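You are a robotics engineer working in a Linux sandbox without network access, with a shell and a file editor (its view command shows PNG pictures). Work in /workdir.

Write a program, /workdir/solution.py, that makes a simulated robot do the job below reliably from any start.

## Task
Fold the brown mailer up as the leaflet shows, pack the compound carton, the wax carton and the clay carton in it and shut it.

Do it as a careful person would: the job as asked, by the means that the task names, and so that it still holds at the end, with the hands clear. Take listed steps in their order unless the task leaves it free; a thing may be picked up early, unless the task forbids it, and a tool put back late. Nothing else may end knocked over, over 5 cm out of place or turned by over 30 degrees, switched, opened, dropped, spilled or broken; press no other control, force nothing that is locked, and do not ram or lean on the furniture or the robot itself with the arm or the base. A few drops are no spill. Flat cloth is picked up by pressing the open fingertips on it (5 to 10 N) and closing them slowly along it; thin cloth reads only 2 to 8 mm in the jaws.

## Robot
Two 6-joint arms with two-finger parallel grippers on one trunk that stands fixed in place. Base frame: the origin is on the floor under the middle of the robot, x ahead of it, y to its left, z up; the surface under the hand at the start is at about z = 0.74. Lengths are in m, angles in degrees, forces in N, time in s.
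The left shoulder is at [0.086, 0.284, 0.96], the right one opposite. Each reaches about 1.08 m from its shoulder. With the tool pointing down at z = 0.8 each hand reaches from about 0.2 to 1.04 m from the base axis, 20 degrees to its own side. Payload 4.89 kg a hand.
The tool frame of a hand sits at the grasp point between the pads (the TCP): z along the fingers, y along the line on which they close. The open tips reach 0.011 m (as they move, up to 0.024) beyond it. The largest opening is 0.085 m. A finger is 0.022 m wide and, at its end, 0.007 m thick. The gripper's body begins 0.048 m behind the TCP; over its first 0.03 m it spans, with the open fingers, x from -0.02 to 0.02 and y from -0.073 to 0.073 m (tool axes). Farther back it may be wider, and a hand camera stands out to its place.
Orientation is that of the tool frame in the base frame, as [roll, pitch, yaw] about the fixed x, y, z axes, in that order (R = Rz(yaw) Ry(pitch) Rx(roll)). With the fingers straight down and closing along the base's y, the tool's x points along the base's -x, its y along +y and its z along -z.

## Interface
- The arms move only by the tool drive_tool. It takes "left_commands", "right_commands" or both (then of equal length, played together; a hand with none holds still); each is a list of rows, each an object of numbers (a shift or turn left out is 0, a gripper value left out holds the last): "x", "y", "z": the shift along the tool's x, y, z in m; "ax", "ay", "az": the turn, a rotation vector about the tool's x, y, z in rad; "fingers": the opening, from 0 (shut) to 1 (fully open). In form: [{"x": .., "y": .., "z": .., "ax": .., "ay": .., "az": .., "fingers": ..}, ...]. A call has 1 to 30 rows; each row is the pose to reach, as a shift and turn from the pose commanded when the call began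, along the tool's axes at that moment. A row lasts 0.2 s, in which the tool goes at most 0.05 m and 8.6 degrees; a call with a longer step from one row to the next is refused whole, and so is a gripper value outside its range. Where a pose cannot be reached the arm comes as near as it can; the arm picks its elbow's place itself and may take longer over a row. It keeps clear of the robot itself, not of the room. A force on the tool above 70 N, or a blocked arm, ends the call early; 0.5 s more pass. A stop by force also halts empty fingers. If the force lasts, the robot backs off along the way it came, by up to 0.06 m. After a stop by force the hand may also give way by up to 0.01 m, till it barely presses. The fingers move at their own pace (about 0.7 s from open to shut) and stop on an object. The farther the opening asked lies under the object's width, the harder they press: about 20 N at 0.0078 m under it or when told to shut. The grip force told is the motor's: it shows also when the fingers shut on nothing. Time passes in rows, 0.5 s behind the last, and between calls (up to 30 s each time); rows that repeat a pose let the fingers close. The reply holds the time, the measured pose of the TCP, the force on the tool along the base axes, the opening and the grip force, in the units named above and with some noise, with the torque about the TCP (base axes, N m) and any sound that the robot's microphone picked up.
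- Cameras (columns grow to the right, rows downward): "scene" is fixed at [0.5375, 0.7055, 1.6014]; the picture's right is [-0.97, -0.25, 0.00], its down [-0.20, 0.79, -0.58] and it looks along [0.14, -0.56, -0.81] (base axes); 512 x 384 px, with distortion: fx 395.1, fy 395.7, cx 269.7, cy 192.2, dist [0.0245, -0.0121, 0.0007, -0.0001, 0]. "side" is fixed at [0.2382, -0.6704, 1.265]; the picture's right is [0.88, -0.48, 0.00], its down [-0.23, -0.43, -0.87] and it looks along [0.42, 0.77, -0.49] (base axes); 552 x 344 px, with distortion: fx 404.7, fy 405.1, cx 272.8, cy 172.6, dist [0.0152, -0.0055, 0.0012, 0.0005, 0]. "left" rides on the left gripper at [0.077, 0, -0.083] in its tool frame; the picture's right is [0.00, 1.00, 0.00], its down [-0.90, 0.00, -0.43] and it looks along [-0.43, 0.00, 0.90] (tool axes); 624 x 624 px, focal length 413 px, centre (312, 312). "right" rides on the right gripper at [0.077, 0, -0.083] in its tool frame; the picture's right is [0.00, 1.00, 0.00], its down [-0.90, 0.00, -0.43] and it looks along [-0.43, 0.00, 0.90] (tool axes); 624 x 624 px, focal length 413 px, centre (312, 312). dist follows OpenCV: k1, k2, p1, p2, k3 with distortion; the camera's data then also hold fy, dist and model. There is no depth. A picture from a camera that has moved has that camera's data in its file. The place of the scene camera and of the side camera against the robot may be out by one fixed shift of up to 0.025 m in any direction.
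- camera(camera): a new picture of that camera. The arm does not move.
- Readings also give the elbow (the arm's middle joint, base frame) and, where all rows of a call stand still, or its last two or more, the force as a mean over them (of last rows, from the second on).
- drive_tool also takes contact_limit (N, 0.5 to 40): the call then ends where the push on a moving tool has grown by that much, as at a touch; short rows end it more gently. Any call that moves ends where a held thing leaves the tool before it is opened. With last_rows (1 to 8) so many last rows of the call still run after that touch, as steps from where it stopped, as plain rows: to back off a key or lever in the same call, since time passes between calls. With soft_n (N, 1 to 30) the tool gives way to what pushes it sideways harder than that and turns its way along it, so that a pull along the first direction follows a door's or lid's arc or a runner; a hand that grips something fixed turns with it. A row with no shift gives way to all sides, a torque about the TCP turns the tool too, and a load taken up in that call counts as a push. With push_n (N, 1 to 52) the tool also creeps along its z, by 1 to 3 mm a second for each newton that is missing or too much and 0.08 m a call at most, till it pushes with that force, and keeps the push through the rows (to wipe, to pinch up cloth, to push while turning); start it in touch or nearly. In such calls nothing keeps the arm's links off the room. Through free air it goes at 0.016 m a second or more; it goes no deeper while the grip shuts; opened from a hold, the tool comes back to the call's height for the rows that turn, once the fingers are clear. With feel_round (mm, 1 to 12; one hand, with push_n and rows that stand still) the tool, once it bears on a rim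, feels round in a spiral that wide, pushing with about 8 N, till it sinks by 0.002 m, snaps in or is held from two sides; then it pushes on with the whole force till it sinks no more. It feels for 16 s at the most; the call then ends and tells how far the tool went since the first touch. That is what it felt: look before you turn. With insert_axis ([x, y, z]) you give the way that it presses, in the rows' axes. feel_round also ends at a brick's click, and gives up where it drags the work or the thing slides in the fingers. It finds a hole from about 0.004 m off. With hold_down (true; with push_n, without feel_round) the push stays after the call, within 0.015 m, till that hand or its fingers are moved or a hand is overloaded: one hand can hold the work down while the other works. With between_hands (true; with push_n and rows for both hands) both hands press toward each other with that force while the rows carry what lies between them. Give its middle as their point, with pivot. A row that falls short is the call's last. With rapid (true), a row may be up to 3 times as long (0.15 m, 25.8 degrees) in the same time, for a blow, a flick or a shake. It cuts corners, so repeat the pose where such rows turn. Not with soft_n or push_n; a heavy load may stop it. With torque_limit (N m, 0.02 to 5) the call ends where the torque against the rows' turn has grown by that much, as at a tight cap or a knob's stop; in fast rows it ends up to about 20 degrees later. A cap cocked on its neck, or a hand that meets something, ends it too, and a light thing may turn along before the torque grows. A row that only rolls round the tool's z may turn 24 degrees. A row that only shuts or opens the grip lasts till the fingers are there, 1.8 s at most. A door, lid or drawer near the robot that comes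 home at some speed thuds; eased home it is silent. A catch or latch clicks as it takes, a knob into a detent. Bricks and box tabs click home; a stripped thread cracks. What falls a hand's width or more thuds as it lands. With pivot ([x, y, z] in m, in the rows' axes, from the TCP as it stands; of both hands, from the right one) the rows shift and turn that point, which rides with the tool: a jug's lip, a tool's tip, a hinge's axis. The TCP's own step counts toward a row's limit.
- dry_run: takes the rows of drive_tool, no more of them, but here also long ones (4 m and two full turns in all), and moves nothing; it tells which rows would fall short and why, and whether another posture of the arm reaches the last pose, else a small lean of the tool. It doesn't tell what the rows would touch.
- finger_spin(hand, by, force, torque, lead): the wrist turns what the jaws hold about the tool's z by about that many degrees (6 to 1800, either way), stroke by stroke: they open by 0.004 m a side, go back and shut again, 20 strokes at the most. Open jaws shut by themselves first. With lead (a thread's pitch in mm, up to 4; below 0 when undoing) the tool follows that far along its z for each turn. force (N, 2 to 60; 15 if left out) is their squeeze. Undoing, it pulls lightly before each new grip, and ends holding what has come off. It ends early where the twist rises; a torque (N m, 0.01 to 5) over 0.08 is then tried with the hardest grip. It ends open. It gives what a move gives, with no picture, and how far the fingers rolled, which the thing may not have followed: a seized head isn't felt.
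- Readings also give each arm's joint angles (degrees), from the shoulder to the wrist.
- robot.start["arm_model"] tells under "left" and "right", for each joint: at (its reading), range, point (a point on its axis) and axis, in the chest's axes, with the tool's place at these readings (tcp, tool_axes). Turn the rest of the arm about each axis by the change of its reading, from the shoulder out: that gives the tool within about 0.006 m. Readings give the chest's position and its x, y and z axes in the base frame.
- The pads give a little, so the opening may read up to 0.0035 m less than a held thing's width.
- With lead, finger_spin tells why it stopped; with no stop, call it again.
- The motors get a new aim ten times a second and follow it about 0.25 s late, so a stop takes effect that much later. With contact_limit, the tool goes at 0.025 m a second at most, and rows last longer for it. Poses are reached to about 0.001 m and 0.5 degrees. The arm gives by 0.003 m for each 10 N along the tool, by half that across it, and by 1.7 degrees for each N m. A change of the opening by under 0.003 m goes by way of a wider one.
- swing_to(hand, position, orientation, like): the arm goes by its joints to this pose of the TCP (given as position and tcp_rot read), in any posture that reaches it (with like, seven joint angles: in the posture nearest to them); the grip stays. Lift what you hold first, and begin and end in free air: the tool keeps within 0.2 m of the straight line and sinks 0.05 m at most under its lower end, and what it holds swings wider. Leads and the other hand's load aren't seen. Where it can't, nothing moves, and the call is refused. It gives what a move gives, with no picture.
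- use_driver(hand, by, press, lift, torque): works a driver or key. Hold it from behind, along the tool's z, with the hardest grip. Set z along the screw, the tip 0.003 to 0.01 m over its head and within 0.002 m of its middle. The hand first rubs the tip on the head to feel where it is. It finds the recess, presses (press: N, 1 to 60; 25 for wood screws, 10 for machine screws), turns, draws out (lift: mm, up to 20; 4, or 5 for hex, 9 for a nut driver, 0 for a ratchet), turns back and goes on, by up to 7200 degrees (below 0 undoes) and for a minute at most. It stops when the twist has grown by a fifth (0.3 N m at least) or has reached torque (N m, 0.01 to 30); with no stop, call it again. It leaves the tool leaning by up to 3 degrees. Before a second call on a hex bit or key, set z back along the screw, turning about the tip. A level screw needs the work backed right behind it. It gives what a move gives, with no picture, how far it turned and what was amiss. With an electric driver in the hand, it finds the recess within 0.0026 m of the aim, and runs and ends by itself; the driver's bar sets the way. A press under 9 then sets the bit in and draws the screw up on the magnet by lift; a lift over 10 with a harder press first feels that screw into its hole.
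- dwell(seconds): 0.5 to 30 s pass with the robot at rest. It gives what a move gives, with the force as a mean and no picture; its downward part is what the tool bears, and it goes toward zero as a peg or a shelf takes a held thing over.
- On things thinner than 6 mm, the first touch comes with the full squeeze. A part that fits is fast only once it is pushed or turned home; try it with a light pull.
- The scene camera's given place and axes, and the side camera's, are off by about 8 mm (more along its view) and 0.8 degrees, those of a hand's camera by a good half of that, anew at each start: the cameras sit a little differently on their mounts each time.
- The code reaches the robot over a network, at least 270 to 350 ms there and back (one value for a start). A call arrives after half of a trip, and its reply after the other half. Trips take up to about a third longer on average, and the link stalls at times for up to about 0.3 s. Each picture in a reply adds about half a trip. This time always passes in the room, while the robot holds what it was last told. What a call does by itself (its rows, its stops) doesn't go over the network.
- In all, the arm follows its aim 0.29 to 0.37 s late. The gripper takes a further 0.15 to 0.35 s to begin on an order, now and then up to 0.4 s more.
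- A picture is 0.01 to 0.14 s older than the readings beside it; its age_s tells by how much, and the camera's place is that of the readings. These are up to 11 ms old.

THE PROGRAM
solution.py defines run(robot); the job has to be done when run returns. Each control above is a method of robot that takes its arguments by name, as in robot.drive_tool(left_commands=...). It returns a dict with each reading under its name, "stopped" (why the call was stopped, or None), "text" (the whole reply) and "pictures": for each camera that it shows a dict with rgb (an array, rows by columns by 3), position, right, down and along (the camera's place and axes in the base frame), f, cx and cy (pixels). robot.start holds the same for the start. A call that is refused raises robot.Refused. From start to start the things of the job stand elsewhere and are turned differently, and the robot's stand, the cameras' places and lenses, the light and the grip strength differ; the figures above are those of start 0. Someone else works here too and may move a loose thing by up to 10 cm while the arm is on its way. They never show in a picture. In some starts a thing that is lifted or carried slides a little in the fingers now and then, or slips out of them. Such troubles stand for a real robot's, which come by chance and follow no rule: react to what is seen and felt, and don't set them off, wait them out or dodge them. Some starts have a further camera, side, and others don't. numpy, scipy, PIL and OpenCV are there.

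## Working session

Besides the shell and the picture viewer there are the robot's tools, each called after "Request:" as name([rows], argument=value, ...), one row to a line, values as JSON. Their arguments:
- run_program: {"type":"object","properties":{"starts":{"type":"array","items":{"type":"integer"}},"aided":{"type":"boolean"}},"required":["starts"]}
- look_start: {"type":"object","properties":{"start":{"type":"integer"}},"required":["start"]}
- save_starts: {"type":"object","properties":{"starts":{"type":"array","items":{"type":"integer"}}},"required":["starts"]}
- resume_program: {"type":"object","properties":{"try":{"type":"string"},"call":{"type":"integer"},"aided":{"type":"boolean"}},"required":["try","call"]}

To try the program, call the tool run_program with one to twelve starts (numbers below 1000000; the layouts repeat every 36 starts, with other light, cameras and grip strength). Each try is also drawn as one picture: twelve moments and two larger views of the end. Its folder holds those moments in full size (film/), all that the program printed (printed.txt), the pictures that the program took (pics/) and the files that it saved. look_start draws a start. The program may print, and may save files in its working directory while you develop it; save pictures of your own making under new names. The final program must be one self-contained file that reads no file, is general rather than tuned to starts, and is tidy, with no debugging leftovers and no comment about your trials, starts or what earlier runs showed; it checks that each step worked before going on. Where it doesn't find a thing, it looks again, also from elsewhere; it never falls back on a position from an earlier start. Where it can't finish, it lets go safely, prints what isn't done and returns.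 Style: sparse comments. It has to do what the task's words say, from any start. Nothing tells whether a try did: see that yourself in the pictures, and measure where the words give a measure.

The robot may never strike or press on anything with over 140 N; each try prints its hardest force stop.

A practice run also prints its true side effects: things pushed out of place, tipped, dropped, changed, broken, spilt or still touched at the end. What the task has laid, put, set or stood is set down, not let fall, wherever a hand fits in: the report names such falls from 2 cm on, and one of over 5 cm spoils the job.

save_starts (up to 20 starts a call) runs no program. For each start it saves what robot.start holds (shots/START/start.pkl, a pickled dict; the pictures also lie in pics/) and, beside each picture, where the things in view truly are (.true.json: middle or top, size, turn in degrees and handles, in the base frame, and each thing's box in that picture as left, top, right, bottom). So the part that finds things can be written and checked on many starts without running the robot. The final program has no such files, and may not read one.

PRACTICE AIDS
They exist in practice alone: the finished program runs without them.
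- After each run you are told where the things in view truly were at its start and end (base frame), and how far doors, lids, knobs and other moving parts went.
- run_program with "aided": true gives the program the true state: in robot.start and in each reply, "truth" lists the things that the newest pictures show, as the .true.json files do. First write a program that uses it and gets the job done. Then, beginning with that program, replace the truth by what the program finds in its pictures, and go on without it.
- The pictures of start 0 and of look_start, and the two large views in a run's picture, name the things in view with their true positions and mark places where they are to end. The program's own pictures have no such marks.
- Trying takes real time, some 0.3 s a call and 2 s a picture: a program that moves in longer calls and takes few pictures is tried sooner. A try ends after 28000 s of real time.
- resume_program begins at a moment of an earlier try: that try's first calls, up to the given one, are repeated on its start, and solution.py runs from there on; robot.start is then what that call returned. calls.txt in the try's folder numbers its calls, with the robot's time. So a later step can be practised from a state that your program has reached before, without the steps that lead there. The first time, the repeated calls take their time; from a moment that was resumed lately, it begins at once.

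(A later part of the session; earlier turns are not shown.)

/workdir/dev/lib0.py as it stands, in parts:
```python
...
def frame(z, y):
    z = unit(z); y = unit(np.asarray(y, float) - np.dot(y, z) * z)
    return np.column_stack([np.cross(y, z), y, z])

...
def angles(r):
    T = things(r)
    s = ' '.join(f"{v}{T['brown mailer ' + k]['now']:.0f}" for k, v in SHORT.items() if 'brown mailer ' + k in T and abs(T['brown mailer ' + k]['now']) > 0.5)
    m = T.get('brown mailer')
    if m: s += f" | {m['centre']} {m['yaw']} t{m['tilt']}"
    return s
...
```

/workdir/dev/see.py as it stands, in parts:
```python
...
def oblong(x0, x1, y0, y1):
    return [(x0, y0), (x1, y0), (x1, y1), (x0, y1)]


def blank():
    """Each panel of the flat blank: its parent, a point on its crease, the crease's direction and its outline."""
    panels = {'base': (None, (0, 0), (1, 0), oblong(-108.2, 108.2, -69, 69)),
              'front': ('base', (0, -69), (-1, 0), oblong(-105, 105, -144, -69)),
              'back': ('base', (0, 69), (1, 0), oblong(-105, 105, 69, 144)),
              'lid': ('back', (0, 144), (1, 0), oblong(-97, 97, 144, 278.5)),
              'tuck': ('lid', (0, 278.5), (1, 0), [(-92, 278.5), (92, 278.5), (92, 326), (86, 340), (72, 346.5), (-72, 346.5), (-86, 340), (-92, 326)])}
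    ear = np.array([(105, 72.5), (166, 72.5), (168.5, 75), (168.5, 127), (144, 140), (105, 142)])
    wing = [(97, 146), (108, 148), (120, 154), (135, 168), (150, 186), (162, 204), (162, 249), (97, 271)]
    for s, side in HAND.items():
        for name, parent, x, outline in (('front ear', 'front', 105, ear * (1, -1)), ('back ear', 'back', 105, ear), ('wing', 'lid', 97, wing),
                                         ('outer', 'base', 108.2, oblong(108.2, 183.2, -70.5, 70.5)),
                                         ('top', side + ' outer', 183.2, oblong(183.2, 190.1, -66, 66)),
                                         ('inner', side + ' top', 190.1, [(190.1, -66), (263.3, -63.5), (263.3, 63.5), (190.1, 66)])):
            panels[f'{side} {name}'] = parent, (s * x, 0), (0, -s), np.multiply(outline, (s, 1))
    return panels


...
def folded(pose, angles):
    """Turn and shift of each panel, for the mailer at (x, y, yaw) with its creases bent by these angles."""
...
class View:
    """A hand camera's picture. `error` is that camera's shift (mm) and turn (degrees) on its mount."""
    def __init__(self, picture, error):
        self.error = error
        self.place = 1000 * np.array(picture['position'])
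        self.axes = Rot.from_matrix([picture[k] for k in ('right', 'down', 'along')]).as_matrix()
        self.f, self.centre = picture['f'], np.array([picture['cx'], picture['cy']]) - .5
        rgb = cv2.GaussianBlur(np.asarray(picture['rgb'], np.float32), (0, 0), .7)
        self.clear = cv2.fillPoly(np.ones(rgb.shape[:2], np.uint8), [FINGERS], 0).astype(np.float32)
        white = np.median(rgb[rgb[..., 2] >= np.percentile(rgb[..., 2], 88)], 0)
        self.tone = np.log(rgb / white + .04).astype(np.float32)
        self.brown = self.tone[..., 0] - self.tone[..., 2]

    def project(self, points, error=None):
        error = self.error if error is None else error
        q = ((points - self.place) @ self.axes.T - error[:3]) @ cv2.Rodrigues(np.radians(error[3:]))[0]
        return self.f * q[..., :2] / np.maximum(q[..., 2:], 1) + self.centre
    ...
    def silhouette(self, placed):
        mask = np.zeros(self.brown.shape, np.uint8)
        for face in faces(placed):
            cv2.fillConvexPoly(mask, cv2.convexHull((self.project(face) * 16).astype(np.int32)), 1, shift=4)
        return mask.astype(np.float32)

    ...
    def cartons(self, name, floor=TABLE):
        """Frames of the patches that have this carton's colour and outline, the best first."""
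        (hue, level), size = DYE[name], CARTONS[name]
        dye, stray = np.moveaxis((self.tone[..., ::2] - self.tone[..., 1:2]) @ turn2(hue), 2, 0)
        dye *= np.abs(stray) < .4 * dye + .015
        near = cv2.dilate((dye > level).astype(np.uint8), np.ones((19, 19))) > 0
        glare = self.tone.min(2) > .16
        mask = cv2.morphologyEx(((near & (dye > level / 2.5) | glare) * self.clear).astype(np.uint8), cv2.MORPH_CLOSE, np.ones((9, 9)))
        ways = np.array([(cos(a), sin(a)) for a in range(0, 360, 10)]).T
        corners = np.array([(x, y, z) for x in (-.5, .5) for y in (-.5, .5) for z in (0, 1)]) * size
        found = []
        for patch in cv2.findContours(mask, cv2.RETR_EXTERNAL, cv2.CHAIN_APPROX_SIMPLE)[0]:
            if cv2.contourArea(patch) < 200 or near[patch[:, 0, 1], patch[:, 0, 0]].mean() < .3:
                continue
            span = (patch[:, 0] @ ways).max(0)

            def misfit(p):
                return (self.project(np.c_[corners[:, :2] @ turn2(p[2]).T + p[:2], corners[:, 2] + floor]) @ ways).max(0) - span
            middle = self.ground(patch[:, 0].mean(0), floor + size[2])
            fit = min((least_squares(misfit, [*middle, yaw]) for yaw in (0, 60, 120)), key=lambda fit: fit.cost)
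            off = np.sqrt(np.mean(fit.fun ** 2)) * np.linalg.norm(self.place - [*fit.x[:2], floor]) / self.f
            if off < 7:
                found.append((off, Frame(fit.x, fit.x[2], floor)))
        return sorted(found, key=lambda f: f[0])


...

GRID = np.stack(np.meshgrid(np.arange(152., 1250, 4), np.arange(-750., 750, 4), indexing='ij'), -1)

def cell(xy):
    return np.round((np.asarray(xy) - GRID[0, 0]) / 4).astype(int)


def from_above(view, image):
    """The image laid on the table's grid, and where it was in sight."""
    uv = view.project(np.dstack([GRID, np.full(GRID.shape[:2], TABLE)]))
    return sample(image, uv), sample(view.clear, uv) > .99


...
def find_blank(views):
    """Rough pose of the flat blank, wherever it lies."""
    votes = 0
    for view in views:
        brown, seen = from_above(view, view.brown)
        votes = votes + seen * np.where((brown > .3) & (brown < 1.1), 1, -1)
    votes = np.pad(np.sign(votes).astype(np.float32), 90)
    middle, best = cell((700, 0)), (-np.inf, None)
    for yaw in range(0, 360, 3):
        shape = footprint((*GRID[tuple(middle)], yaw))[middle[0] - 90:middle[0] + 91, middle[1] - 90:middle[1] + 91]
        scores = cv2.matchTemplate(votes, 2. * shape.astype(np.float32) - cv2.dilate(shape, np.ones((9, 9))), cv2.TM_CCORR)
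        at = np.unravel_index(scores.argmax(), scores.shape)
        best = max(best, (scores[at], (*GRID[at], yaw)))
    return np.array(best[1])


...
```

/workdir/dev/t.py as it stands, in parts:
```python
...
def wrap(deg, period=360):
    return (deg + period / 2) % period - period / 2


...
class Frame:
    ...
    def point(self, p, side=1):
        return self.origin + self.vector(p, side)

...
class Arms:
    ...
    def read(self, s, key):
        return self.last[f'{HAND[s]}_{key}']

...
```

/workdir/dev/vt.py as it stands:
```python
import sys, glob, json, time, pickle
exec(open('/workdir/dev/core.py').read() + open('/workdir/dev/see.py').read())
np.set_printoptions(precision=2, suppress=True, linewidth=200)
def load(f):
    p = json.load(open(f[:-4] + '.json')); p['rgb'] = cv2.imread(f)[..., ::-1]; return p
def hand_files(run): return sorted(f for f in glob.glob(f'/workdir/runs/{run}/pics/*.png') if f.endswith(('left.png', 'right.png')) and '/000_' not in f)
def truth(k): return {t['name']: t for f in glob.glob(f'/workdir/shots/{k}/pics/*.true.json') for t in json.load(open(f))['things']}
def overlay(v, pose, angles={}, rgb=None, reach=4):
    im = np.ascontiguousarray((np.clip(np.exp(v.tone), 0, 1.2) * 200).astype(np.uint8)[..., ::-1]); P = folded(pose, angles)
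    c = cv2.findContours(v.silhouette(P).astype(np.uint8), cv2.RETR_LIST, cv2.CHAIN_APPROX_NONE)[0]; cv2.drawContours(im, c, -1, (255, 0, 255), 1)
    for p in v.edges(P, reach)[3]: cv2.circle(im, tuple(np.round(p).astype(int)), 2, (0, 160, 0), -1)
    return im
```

```bash
cd /workdir/dev; sed -n 1,120p sim.py; cat maps.py mont.py v1.py v2.py
```

```text
"""Rough home-made stand-in for the cell, for rehearsing motions."""
import sys, pickle, json, time, os
import numpy as np, cv2, mujoco
from scipy.spatial.transform import Rotation as Rot
HANDS = ('left', 'right')
T = 1.5
def mir(p): return [(-x, y) for x, y in p][::-1]
def rect(x0, x1, y0, y1): return [(x0, y0), (x1, y0), (x1, y1), (x0, y1)]
EAR = [(105, 72.5), (166, 72.5), (168.5, 75), (168.5, 127), (144, 140), (105, 142)]
WING = [(97, 146), (108, 148), (120, 154), (135, 168), (150, 186), (162, 204), (162, 249), (97, 271)]
P = {'base': (None, None, None, rect(-108, 108, -69, 69), 0),
     'front wall': ('base', (0, -69), (-1, 0), rect(-105, 105, -144, -69), 210),
     'back wall': ('base', (0, 69), (1, 0), rect(-105, 105, 69, 144), 210),
     'lid': ('back wall', (0, 144), (1, 0), rect(-97, 97, 144, 278.5), 194),
     'tuck flap': ('lid', (0, 278.5), (1, 0), [(-92, 278.5), (92, 278.5), (92, 326), (86, 340), (72, 346.5), (-72, 346.5), (-86, 340), (-92, 326)], 184)}
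for s, n in ((1, 'right'), (-1, 'left')):
    f = (lambda p: p) if s > 0 else mir
    P[n + ' back ear'] = ('back wall', (105 * s, 107), (0, -s), f(EAR), 70)
    P[n + ' front ear'] = ('front wall', (105 * s, -107), (0, -s), f([(x, -y) for x, y in EAR][::-1]), 70)
    P[n + ' lid wing'] = ('lid', (97 * s, 209), (0, -s), f(WING), 125)
    P[n + ' outer wall'] = ('base', (108.2 * s, 0), (0, -s), f(rect(108.2, 183.2, -70.5, 70.5)), 138)
    P[n + ' wall top'] = (n + ' outer wall', (183.2 * s, 0), (0, -s), f(rect(183.2, 190.1, -66, 66)), 141)
    P[n + ' inner wall'] = (n + ' wall top', (190.1 * s, 0), (0, -s), f(rect(190.1, 263.3, -65, 65)), 132)
MU_PAD, MU_CARD = float(os.environ.get('MU_PAD', 0.65)), float(os.environ.get('MU_CARD', 0.55))
TOPLIM = float(os.environ.get('TOPLIM', 176))
def card_xml(c, yaw):
    assets, ex = '', ''
    def body(n):
        nonlocal assets, ex
        par, piv, ax, poly, w = P[n]
        v = ' '.join(f'{x/1000} {y/1000} {z/1000}' for x, y in poly for z in (-T, T))
        assets += f'<mesh name="{n}" vertex="{v}"/>'
        if par is None:
            s = f'<body name="base" pos="{c[0]} {c[1]} 0.7415" euler="0 0 {yaw}"><freejoint/>'
        else:
            hi = TOPLIM if 'wall top' in n or 'inner' in n else 176
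            s = f'<body name="{n}"><joint name="{n}" pos="{piv[0]/1000} {piv[1]/1000} 0" axis="{ax[0]} {ax[1]} 0" damping="{w*1.5e-5}" armature="2e-5" frictionloss="1e-3" solreffriction=".004 1" solimpfriction=".999 .9999 .001" range="-150 {hi}"/>'
        if len(poly) == 4:
            a = np.array(poly) / 1000; m = a.mean(0); h = (a.max(0) - a.min(0)) / 2
            s += f'<geom class="card" name="{n}" type="box" pos="{m[0]} {m[1]} 0" size="{h[0]} {h[1]} {T/1000}"/>'
        else: s += f'<geom class="card" name="{n}" type="mesh" mesh="{n}"/>'
        return s + ''.join(body(k) for k in P if P[k][0] == n) + '</body>'
    b = body('base')
    for n in ('left', 'right'):
        ex += f'<exclude body1="{n} outer wall" body2="{n} inner wall"/>' * 0
    return assets, b, ex
def hand_xml(h):
    s = f'<body name="{h}" gravcomp="1"><freejoint name="{h}"/><inertial pos="0 0 0" mass="1" diaginertia=".01 .01 .01"/>'
    s += '<geom class="hand" type="cylinder" pos="0 0 -.125" size=".038 .04"/><geom class="hand" type="box" pos="0 0 -.07" size=".02 .033 .022"/>'
    s += '<geom class="hand" type="cylinder" pos="0 0 -.22" size=".04 .06"/>'
    s += '<geom class="hand" type="box" pos=".084 0 -.097" euler="0 -25 0" size=".015 .015 .015"/><geom class="hand" type="box" pos=".055 0 -.11" size=".02 .006 .005"/><geom class="hand" type="box" pos="-.05 0 -.088" size=".015 .015 .022"/>'
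    eq = ''
    for k, a in (('a', 0), ('b', 180)):
        n = h + k
        s += f'''<body name="{n}0" pos="0 0 -.1392" euler="0 0 {a}" gravcomp="1">
<body name="{n}d" pos="0 .0306 .0549" gravcomp="1"><joint name="{n}d" class="f"/><geom class="hand" type="box" pos="0 .0345 .02" euler="-7 0 0" size=".012 .006 .029"/><geom class="hand" type="box" pos="0 .016 -.002" size=".01 .018 .006"/></body>
<body name="{n}s" pos="0 .0132 .0609" gravcomp="1"><joint name="{n}s" class="f" range="-1 48"/><geom class="hand" type="box" pos="0 .0185 .022" euler="-40 0 0" size=".0175 .005 .032"/>
<body name="{n}f" pos="0 .037 .044" gravcomp="1"><joint name="{n}f" class="f"/><geom class="hand" type="box" pos="0 .009 -.002" euler="-20 0 0" size=".0125 .014 .006"/>
<geom class="hand" type="box" pos="0 .003 .022" size=".011 .0035 .016"/><geom class="pad" name="{n}p" type="box" pos="0 -.0039 .02577" size=".011 .0037 .01875"/></body></body></body>'''
        eq += f'<joint joint1="{n}d" joint2="{n}s" solref=".004 1" solimp=".99 .999 .001"/><joint joint1="{n}f" joint2="{n}s" polycoef="0 -1 0 0 0" solref=".004 1" solimp=".99 .999 .001"/>'
    eq += f'<joint joint1="{h}as" joint2="{h}bs" solref=".004 1" solimp=".99 .999 .001"/>'
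    s += '</body>'
    for k, (r, l) in enumerate(((.045, .05), (.045, .065), (.042, .196))):
        s += f'<body name="{h}L{k}" mocap="true" pos="0 0 3"><geom class="hand" type="capsule" size="{r} {l}" rgba=".5 .6 .8 1"/></body>'
    return s, eq

class Arm:
    def __init__(s, m):
        s.at = np.radians(m['at']); s.pt = np.array(m['point']) + [0, 0, .96]; s.ax = np.array(m['axis']); s.rng = np.radians(m['range'])
        s.tcp = np.array(m['tcp']) + [0, 0, .96]; s.R = Rot.from_matrix(np.array(m['tool_axes']).T).as_matrix(); s.q = s.at.copy()
    def fk(s, q):
        R = np.eye(3); t = np.zeros(3); pts, axs = [], []
        for i in range(7):
            pts.append(R @ s.pt[i] + t); axs.append(R @ s.ax[i])
            Q = cv2.Rodrigues(s.ax[i] * (q[i] - s.at[i]))[0]
            t = t + R @ (s.pt[i] - Q @ s.pt[i]); R = R @ Q
        return R @ s.tcp + t, R @ s.R, np.array(pts), np.array(axs)
    def ik(s, p, R, it=12):
        q = s.q.copy()
        for _ in range(it):
            t, Q, pts, axs = s.fk(q)
            e = np.r_[p - t, cv2.Rodrigues(R @ Q.T)[0].ravel()]
            if np.abs(e).max() < 2e-4: break
            J = np.vstack([np.cross(axs, t - pts).T, axs.T])
            d = np.linalg.solve(J.T @ J + 1e-4 * np.eye(7), J.T @ e)
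            q = np.clip(q + d * min(1, .3 / np.abs(d).max()), s.rng[:, 0], s.rng[:, 1])
        s.q = q; s.pts = pts
        return np.linalg.norm(e[:3]) + .1 * np.linalg.norm(e[3:])

def segdist(a, b, c, d):
    u = np.linspace(0, 1, 9)[:, None]
    return np.linalg.norm((a + (b - a) * u)[:, None] - (c + (d - c) * u)[None], axis=2).min()
class Refused(Exception): pass
ENV = ([0, 11, 17, 25, 36, 51, 68, 90, 130, 180], np.array([0, .23, .29, .3, .27, .245, .22, .195, .185, .185]) / 210)
def rest_of(m): return np.maximum(0, .6 * (m - 14) - 4)
class Sim:
    Refused = Refused
    def __init__(s, start, pose=None, edge=None):
        S = pickle.load(open(f'/workdir/shots/{start}/start.pkl', 'rb'))
        TT = {t['name']: t for t in json.load(open(f'/workdir/shots/{start}/pics/000_scene.true.json'))['things']}
        m = TT['brown mailer']; c, yaw = (m['centre'], m['yaw']) if pose is None else (pose[:2], pose[2])
        assets, card, ex = card_xml(c, yaw)
        hs = [hand_xml(h) for h in HANDS]
        s.cartons = [n for n in TT if 'carton' in n]
        if pose is not None:
            for n, (X, Y) in zip(sorted(s.cartons), ((-.13, -.42), (-.1, .42), (-.02, -.44))): TT[n]['centre'] = [c[0] + X, c[1] + Y]; TT[n]['yaw'] = 90
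        cart = ''.join(f'<body name="{n}" pos="{t["centre"][0]} {t["centre"][1]} {.74+t["size"][2]/2}" euler="0 0 {t["yaw"]}"><freejoint/><geom type="box" size="{t["size"][0]/2} {t["size"][1]/2} {t["size"][2]/2}" mass=".06" contype="4" conaffinity="7" friction=".45" rgba="{dict(co=".8 .1 .1",wa=".1 .5 .2",cl=".1 .2 .8")[n[:2]]} 1"/></body>' for n, t in TT.items() if 'carton' in n)
        edge = edge or 0.42
        xml = f'''<mujoco><option timestep=".002" cone="elliptic" impratio="10" integrator="implicitfast"/>
<default><geom solref=".005 1" solimp=".95 .99 .001"/>
<default class="card"><geom density="160" contype="1" conaffinity="7" friction="{MU_CARD}" rgba=".75 .6 .4 1"/></default>
<default class="hand"><geom contype="2" conaffinity="5" friction=".5" density="500" rgba=".25 .25 .25 1"/><default class="pad"><geom friction="{MU_PAD}" priority="1" rgba=".5 .5 .5 1"/></default></default>
<default class="f"><joint axis="1 0 0" armature=".002" damping=".1"/></default></default>
<asset>{assets}</asset><worldbody><geom name="table" type="box" pos="{edge+.4} 0 .69" size=".4 1 .05" contype="4" conaffinity="7" friction=".4" rgba=".8 .82 .82 1"/>
{card}{hs[0][0]}{hs[1][0]}{cart}</worldbody><equality>{hs[0][1]}{hs[1][1]}
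<joint name="rightO" joint1="right inner wall" polycoef="1.5708 0 0 0 0" active="false"/><joint name="rightT" joint1="right wall top" polycoef="1.5708 0 0 0 0" active="false"/><joint name="rightI" joint1="right outer wall" polycoef="1.5708 0 0 0 0" active="false"/>
<joint name="leftO" joint1="left inner wall" polycoef="1.5708 0 0 0 0" active="false"/><joint name="leftT" joint1="left wall top" polycoef="1.5708 0 0 0 0" active="false"/><joint name="leftI" joint1="left outer wall" polycoef="1.5708 0 0 0 0" active="false"/></equality>
<contact>{ex}</contact><actuator>''' + ''.join(f'<position name="{h}" joint="{h}as" kp="25" kv="1" forcerange="-2.3 2.3"/>' for h in HANDS) + '</actuator></mujoco>'
        s.m = m = mujoco.MjModel.from_xml_string(xml); s.d = d = mujoco.MjData(m)
        s.names = [n for n in P if n != 'base']
import pickle,numpy as np,cv2,sys
def ortho(p,X,Y,z=0.741):
    P=np.stack([X,Y,X*0+z],-1)-p['position']
    d=P@p['along'];u=p['cx']+p['f']*(P@p['right'])/d;v=p['cy']+p['f']*(P@p['down'])/d
    im=cv2.remap(p['rgb'][...,::-1].copy(),(u-.5).astype('f4'),(v-.5).astype('f4'),cv2.INTER_LINEAR)
    im[d<0]=0
    return im
out=[]
res=0.005
Y,X=np.meshgrid(np.arange(0.85,-0.85,-res),np.arange(1.3,0.25,-res))
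for i in range(36):
    s=pickle.load(open(f'shots/{i}/start.pkl','rb'))['pictures']
    a,b,c=[ortho(s[k],X,Y) for k in('left','right','scene')]
    o=c.copy()
    for q in (b,a):
        m=q.max(-1)>50;o[m]=q[m]
    for x in (0.4,0.5,1.0,1.1): cv2.line(o,(0,int((1.3-x)/res)),(o.shape[1],int((1.3-x)/res)),(0,0,255) if x in(0.4,1.0) else (255,0,0))
    cv2.line(o,(170,0),(170,300),(0,255,0))
    cv2.putText(o,str(i),(3,15),0,0.6,(0,255,255),2);out.append(o)
cv2.imwrite('dev/m.png',np.vstack([np.hstack(out[r*6:r*6+6]) for r in range(6)]))
import sys,glob,cv2,numpy as np,os
# usage: mont.py run cols size pattern...
run=sys.argv[1]
if run=='last': run=sorted(glob.glob('/workdir/runs/*'))[-1]
else: run=glob.glob(f'/workdir/runs/{run}*')[0]
cols=int(sys.argv[2]);sz=int(sys.argv[3])
fs=[]
for p in sys.argv[4:]:
    if p.startswith('film'): fs+=sorted(glob.glob(f'{run}/film/{p[5:]}*.png'))
    else: fs+=[f for f in sorted(glob.glob(f'{run}/pics/*{p}*.png')) if p.startswith('000') or not os.path.basename(f).startswith('000')]
ims=[]
for f in fs:
    im=cv2.imread(f);s=sz/im.shape[1];im=cv2.resize(im,None,fx=s,fy=s,interpolation=cv2.INTER_CUBIC if s>1 else cv2.INTER_AREA)
    cv2.putText(im,os.path.basename(f)[:-4],(4,16),0,0.55,(0,255,255),2);ims.append(im)
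rows=[]
for k in range(0,len(ims),cols):
    r=ims[k:k+cols];H=max(i.shape[0] for i in r);o=np.zeros((H,sz*cols,3),np.uint8)
    for j,i in enumerate(r): o[:i.shape[0],j*sz:j*sz+i.shape[1]]=i[:,:sz]
    rows.append(o)
cv2.imwrite('/workdir/dev/m.png',np.vstack(rows));print(run,len(fs))
exec(open('/workdir/dev/vt.py').read())
for k in (12, 14, 3):
    E = {'left': np.zeros(6), 'right': np.zeros(6)}
    V = [View(load(f), E['left' if 'left' in f else 'right']) for f in hand_files(f'024_start{k}')]
    t = time.time(); p = find_blank(V); t1 = time.time()
    r = fit_mailer(V, p, reaches=(20, 14, 7, 4, 3), mounts=list(E.values())); T = truth(k); m = T['brown mailer']
    print(k, p, r, m['centre'], m['yaw'], f'{t1-t:.1f}s {time.time()-t1:.1f}s', 'edge', table_edge(V)); print('  ', E)
    for v in V: print('   ', fit_mailer([v], r[0])[0] - r[0], end='')
    print()
    for n in CARTONS:
        t = T[n + ' carton']; print('  ', n, [(round(o, 1), (f.origin[:2] - np.array(t['centre'][:2]) * 1000).round(1).tolist(), round(wrap(f.yaw - t['yaw'], 180))) for v in V for o, f in v.cartons(n)])
    if k == 14:
        P = folded(r[0], {}); res = {}
        for v in V:
            panel, local, normal, uv, _ = v.edges(P, 5); N = list(PANELS)
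            W = np.array([P[N[i]][0] @ l + P[N[i]][1] for i, l in zip(panel, local)])
            d = ((uv - v.project(W)) * normal).sum(1) * np.linalg.norm(W - v.place, axis=1) / v.f
            for l, x in zip(local, d): res.setdefault((round(abs(l[0])), round(l[1])), []).append(x)
        print('mean', np.mean([np.mean(x) for x in res.values()]), {k: round(float(np.median(x)), 1) for k, x in sorted(res.items()) if abs(np.median(x)) > .9})
exec(open('/workdir/dev/vt.py').read().replace("open('/workdir/dev/see.py').read()","open('/workdir/dev/see.py').read().replace('off < 3.5','off < 12')"))
ims=[]
for k in (12, 14):
    V = [View(load(f), np.zeros(6)) for f in hand_files(f'024_start{k}')][:2]; T = truth(k)
    for n in CARTONS:
        t = T[n + ' carton']; print('  ', n, [(round(o, 1), (f.origin[:2] - np.array(t['centre'][:2]) * 1000).round(1).tolist(), round(wrap(f.yaw - t['yaw'], 180))) for v in V for o, f in v.cartons(n)])
        v = V[n == 'compound']; u = v.project(np.array(t['centre']) * 1000).astype(int); ch, lv = DYE[n]
        d = v.tone[..., ch] - np.delete(v.tone, ch, 2).max(2)
        c = lambda a: cv2.resize(a[u[1]-45:u[1]+45, u[0]-45:u[0]+45], (180, 180), interpolation=cv2.INTER_NEAREST)
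        ims.append(np.vstack([c((np.clip(np.exp(v.tone), 0, 1.2) * 200).astype(np.uint8)[..., ::-1]), c(np.dstack([(d > lv) * 255, np.clip(d * 250, 0, 255), np.clip(d * 250, 0, 255)]).astype(np.uint8))]))
cv2.imwrite('m2.png', np.hstack(ims))
```

```bash
cd /workdir; cat > dev/lay.py <<'E'
exec(open('/workdir/dev/vt.py').read())
for k in range(36):
    T = truth(k); m = T['brown mailer']
    print(k, (np.array(m['centre'][:2])*1000).round().astype(int).tolist(), round(wrap(m['yaw']+90)), ' | '.join(f"{n[:9]} {int(t['centre'][0]*1000)},{int(t['centre'][1]*1000)}" + (f",{t.get('yaw')}" if 'carton' in n else '') for n, t in sorted(T.items()) if 'mailer' not in n and 'centre' in t))
E
python3 dev/lay.py; python3 dev/maps.py
```

```text
0 [684, 206] -91 clay cart 598,-316,24.0 | compound  627,454,76.0 | wax carto 751,-222,104.0
1 [690, -90] 60 clay cart 619,-287,-49.0 | compound  654,454,-15.0 | wax carto 495,-266,172.0
2 [705, -48] 78 clay cart 495,-241,105.0 | compound  523,362,143.0 | wax carto 509,-462,-153.0
3 [632, -86] 29 clay cart 527,-376,79.0 | compound  603,296,-81.0 | wax carto 625,-474,-140.0
4 [693, -68] -67 clay cart 752,-539,157.0 | compound  624,202,-68.0 | wax carto 500,-334,115.0
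5 [728, -20] 30 clay cart 901,-307,-129.0 | compound  707,380,28.0 | wax carto 657,-345,-92.0
6 [666, 9] -2 clay cart 819,-308,-60.0 | compound  612,415,87.0 | wax carto 636,-318,-4.0
7 [634, 78] 19 clay cart 769,-259,127.0 | compound  624,458,42.0 | wax carto 525,-354,42.0
8 [698, -32] -68 clay cart 675,-433,124.0 | compound  573,153,168.0 | wax carto 519,-308,48.0
9 [687, -185] 43 clay cart 643,-518,159.0 | compound  579,354,23.0 | wax carto 570,-406,45.0
10 [592, 161] -37 clay cart 728,-181,174.0 | compound  600,527,-10.0 | wax carto 562,-305,-109.0
11 [645, -86] 92 clay cart 701,-342,17.0 | compound  518,414,104.0 | wax carto 464,-309,-45.0
12 [604, -67] -12 clay cart 686,-353,117.0 | compound  623,365,-143.0 | wax carto 920,-307,-116.0
13 [588, -179] -28 clay cart 597,-513,57.0 | compound  586,220,-164.0 | wax carto 494,-539,-22.0
14 [687, -14] -65 clay cart 597,-370,22.0 | compound  573,329,23.0 | wax carto 712,-452,-23.0
15 [692, -12] 22 clay cart 766,-479,136.0 | compound  729,348,178.0 | wax carto 743,-354,-9.0
16 [635, -1] 22 clay cart 594,-362,-13.0 | compound  604,421,-133.0 | wax carto 530,-264,-55.0
17 [678, -142] 72 clay cart 712,-474,117.0 | compound  603,451,49.0 | wax carto 518,-364,94.0
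18 [530, -46] 10 clay cart 503,-478,-179.0 | compound  514,343,11.0 | wax carto 534,-369,12.0
19 [736, -145] 58 clay cart 528,-351,43.0 | compound  526,237,33.0 | wax carto 831,-396,119.0
20 [684, -87] 43 clay cart 536,-303,-175.0 | compound  673,332,150.0 | wax carto 598,-481,-11.0
21 [687, -14] -28 clay cart 749,-303,-143.0 | compound  564,419,174.0 | wax carto 636,-302,-155.0
22 [618, -138] -18 clay cart 652,-505,177.0 | compound  592,225,58.0 | wax carto 488,-469,163.0
23 [707, -86] 97 clay cart 736,-472,153.0 | compound  671,324,16.0 | wax carto 591,-465,58.0
24 [674, -26] -7 clay cart 763,-356,162.0 | compound  665,366,-30.0 | wax carto 658,-358,81.0
25 [629, -203] 102 clay cart 571,-457,-137.0 | compound  525,279,79.0 | wax carto 528,-599,-177.0
26 [720, 121] 48 clay cart 517,-54,127.0 | compound  611,509,-151.0 | wax carto 520,-278,33.0
27 [643, -234] 43 clay cart 722,-519,-141.0 | compound  524,325,126.0 | wax carto 566,-477,-58.0
28 [723, -122] 80 clay cart 697,-527,-49.0 | compound  530,204,109.0 | wax carto 596,-359,-129.0
29 [761, -182] -33 clay cart 893,-515,176.0 | compound  758,112,-125.0 | wax carto 729,-515,98.0
30 [660, -120] -21 clay cart 885,-414,-157.0 | compound  556,151,122.0 | wax carto 712,-517,-123.0
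31 [686, -14] -5 clay cart 788,-420,65.0 | compound  577,313,167.0 | wax carto 805,-256,79.0
32 [663, -42] -4 clay cart 827,-293,174.0 | compound  757,351,-55.0 | wax carto 542,-486,155.0
33 [651, 25] -99 clay cart 559,-457,79.0 | compound  512,359,129.0 | wax carto 474,-377,93.0
34 [618, 15] -36 clay cart 795,-350,-85.0 | compound  673,444,-98.0 | wax carto 661,-301,106.0
35 [563, -83] 18 clay cart 578,-422,-138.0 | compound  554,309,-134.0 | wax carto 468,-363,102.0
```

View /workdir/dev/m.png

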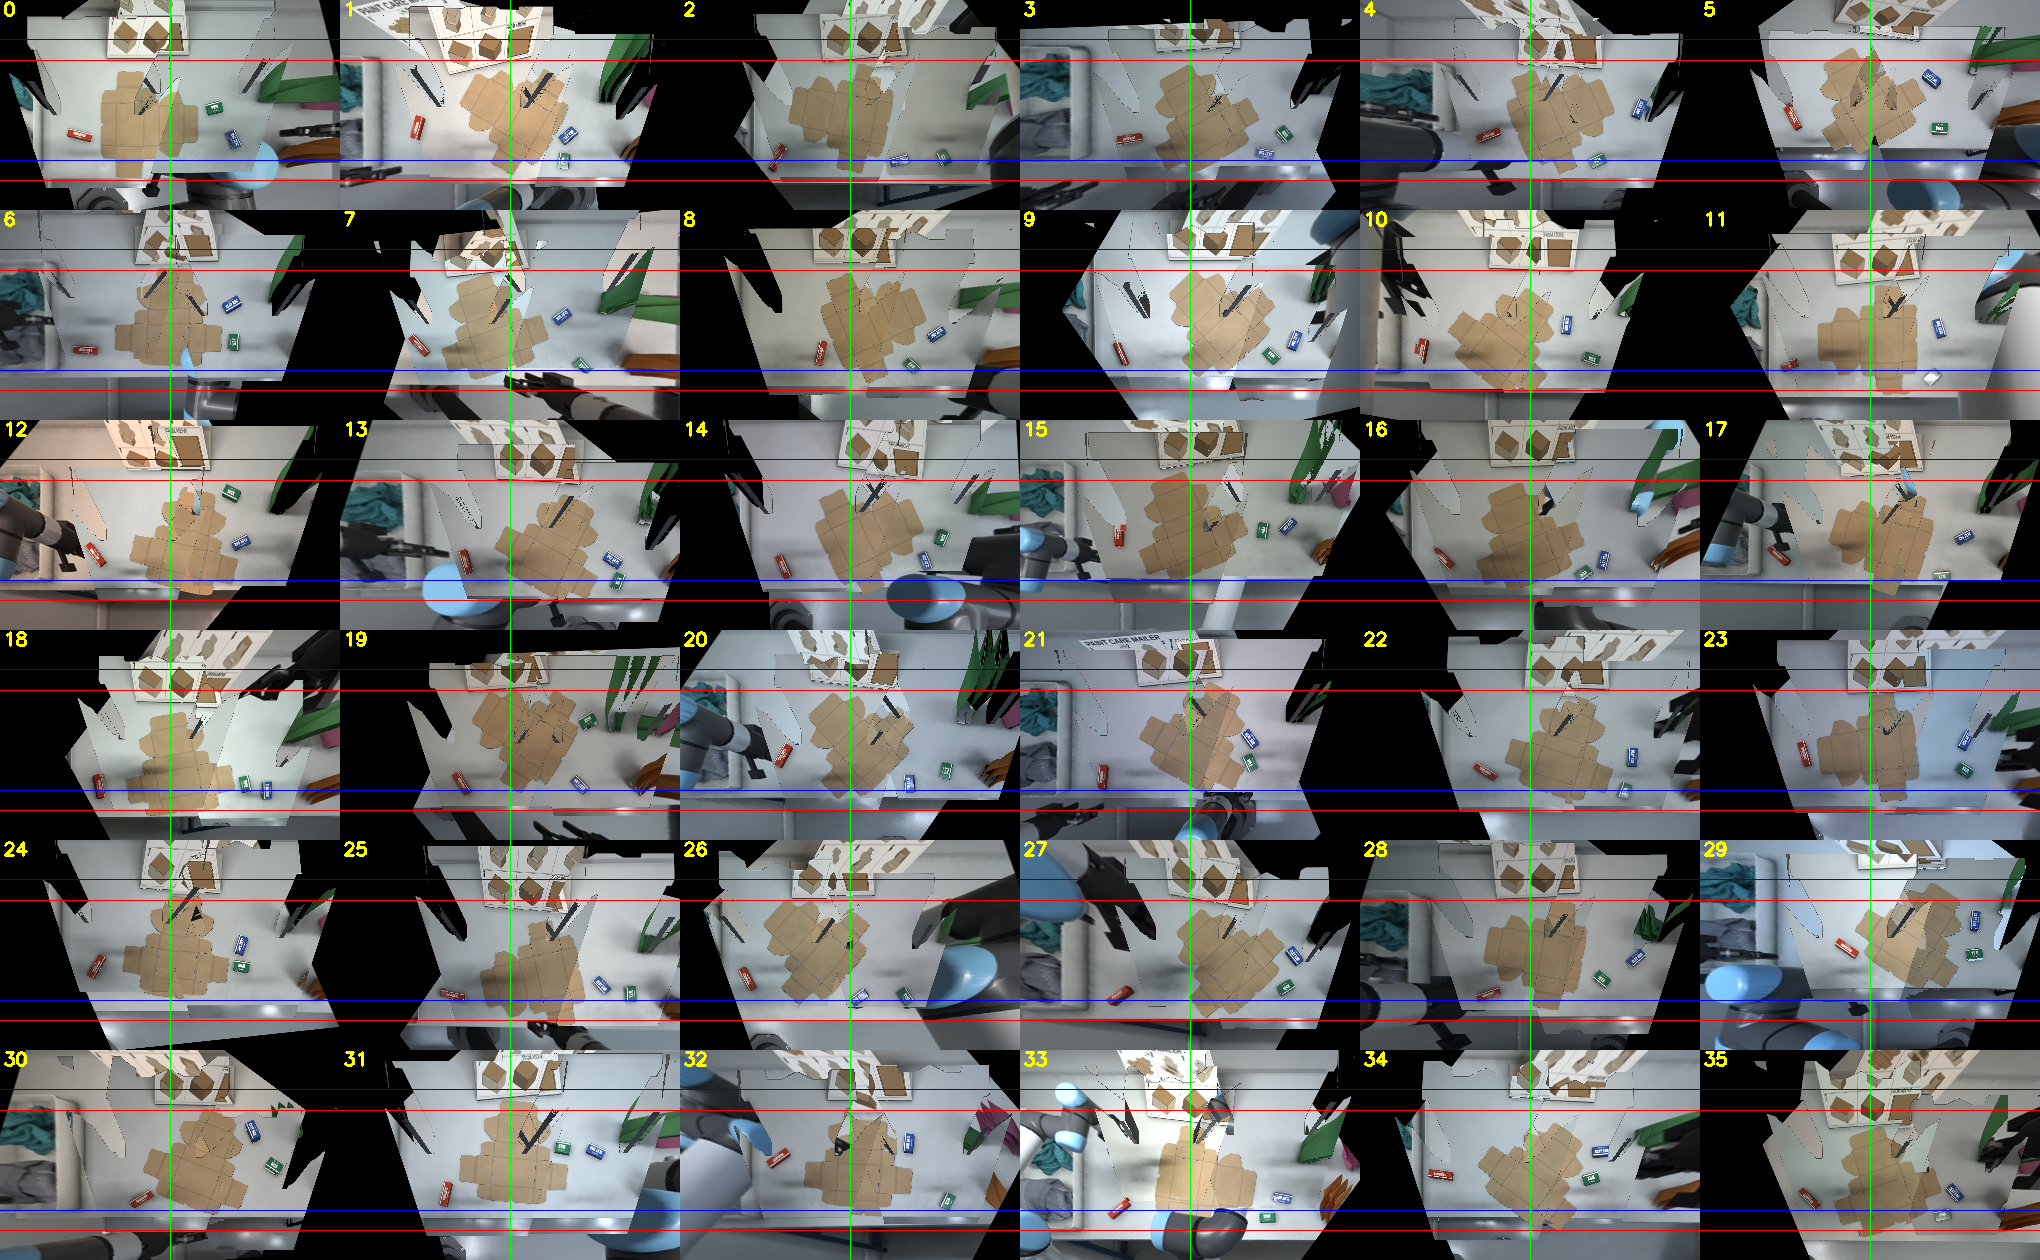

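```bash
cd /workdir/dev; python3 - <<'E'
s = open('see.py').read()
s = s.replace("ear = np.array([(105, 72.5), (166, 72.5), (168.5, 75), (168.5, 127), (144, 140), (105, 142)])", "ear = np.array([(105, 72.5), (166, 72.5), (168.5, 75), (168.5, 127), (144, 139), (105, 141.3)])")
s = s.replace("[(190.1, -66), (263.3, -63.5), (263.3, 63.5), (190.1, 66)]", "[(190.1, -65.3), (263.8, -62.6), (263.8, 62.6), (190.1, 65.3)]")
s = s.replace("""        self.brown = self.tone[..., 0] - self.tone[..., 2]
""", """        self.brown = self.tone[..., 0] - self.tone[..., 2]
        green = self.tone[..., 1] - self.tone[..., 2]
        card = (self.brown > .3) & (green > .3 * self.brown) & (green < .9 * self.brown)
        self.votes = self.clear * (self.tone[..., 0] > -2) * (1. * card - ((np.abs(self.brown) < .2) & (self.tone[..., 2] > -1))).astype(np.float32)
""")
s = s.replace("if off < 7:", "if off < 4.5:")
s = s.replace("""GRID = np.stack(""", '''def cover(views, pose, angles):
    placed = folded(pose, angles)
    return sum(np.vdot(view.votes, view.silhouette(placed)) for view in views)


def search_pose(views, pose, angles):
    shifts = [(x, y, yaw) for x in range(-125, 126, 25) for y in range(-125, 126, 25) for yaw in range(-36, 37, 12)]
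    pose = max((np.add(pose, d) for d in shifts), key=lambda p: cover(views, p, angles))
    return max((pose + np.divide(d, 3) for d in shifts if max(map(abs, d)) < 26), key=lambda p: cover(views, p, angles))


def search_angle(views, pose, angles, name):
    """The crease's angle that covers the most brown; where the outline can't tell, the expected one."""
    return max(range(0, 111, 5), key=lambda a: cover(views, pose, {**angles, name: a}) - 6 * abs(a - angles[name]))


GRID = np.stack(''')
s = s.replace("""        brown, seen = from_above(view, view.brown)
        votes = votes + seen * np.where((brown > .3) & (brown < 1.1), 1, -1)
""", """        brown, seen = from_above(view, view.brown)
        votes = votes + seen * np.where((brown > .3) & (brown < 1.1), 1, -1)
""")
s += '''

def bare_table(views):
    """Where some view shows nothing but plain, pale table."""
    bare = False
    for view in views:
        contrast = cv2.morphologyEx(view.tone[..., 1], cv2.MORPH_GRADIENT, np.ones((3, 3)))
        plain = (np.ptp(view.tone, axis=2) < .2) & (view.tone[..., 1] > -1) & (contrast < .09)
        plain, seen = from_above(view, cv2.erode(cv2.medianBlur(plain.astype(np.uint8), 3), np.ones((3, 3))))
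        bare = bare | seen & (plain > 0)
    return bare


def patch(frame, size):
    corners = [frame.point((x * size[0], y * size[1], 0))[:2] for x, y in oblong(-.5, .5, -.5, .5)]
    return cv2.fillConvexPoly(np.zeros(GRID.shape[:2], np.uint8), cell(corners)[:, ::-1].astype(np.int32), 1)


def distance_to(mask):
    return 4 * cv2.distanceTransform((mask == 0).astype(np.uint8), cv2.DIST_L2, 5)
'''
open('see.py', 'w').write(s)
E
cat > v5.py <<'E'
exec(open('/workdir/dev/vt.py').read())
ims = []
for k in (12, 14, 3):
    V = [View(load(f), np.zeros(6)) for f in hand_files(f'024_start{k}')]
    a = np.zeros((*GRID.shape[:2], 3), np.uint8)
    for v in V[:2]:
        im, seen = from_above(v, (np.clip(np.exp(v.tone), 0, 1.2) * 200).astype(np.uint8)); a[seen] = im[seen]
    b = np.dstack([bare_table(V[:2]) * 255, bare_table(V) * 255, bare_table(V) * 255]).astype(np.uint8)
    ims.append(np.vstack([a[::-1, ::-1, ::-1], b[::-1, ::-1]]))
cv2.imwrite('m2.png', cv2.resize(np.hstack(ims), None, fx=1.4, fy=1.4))
E
python3 v5.py
```

```text
(no output)
```

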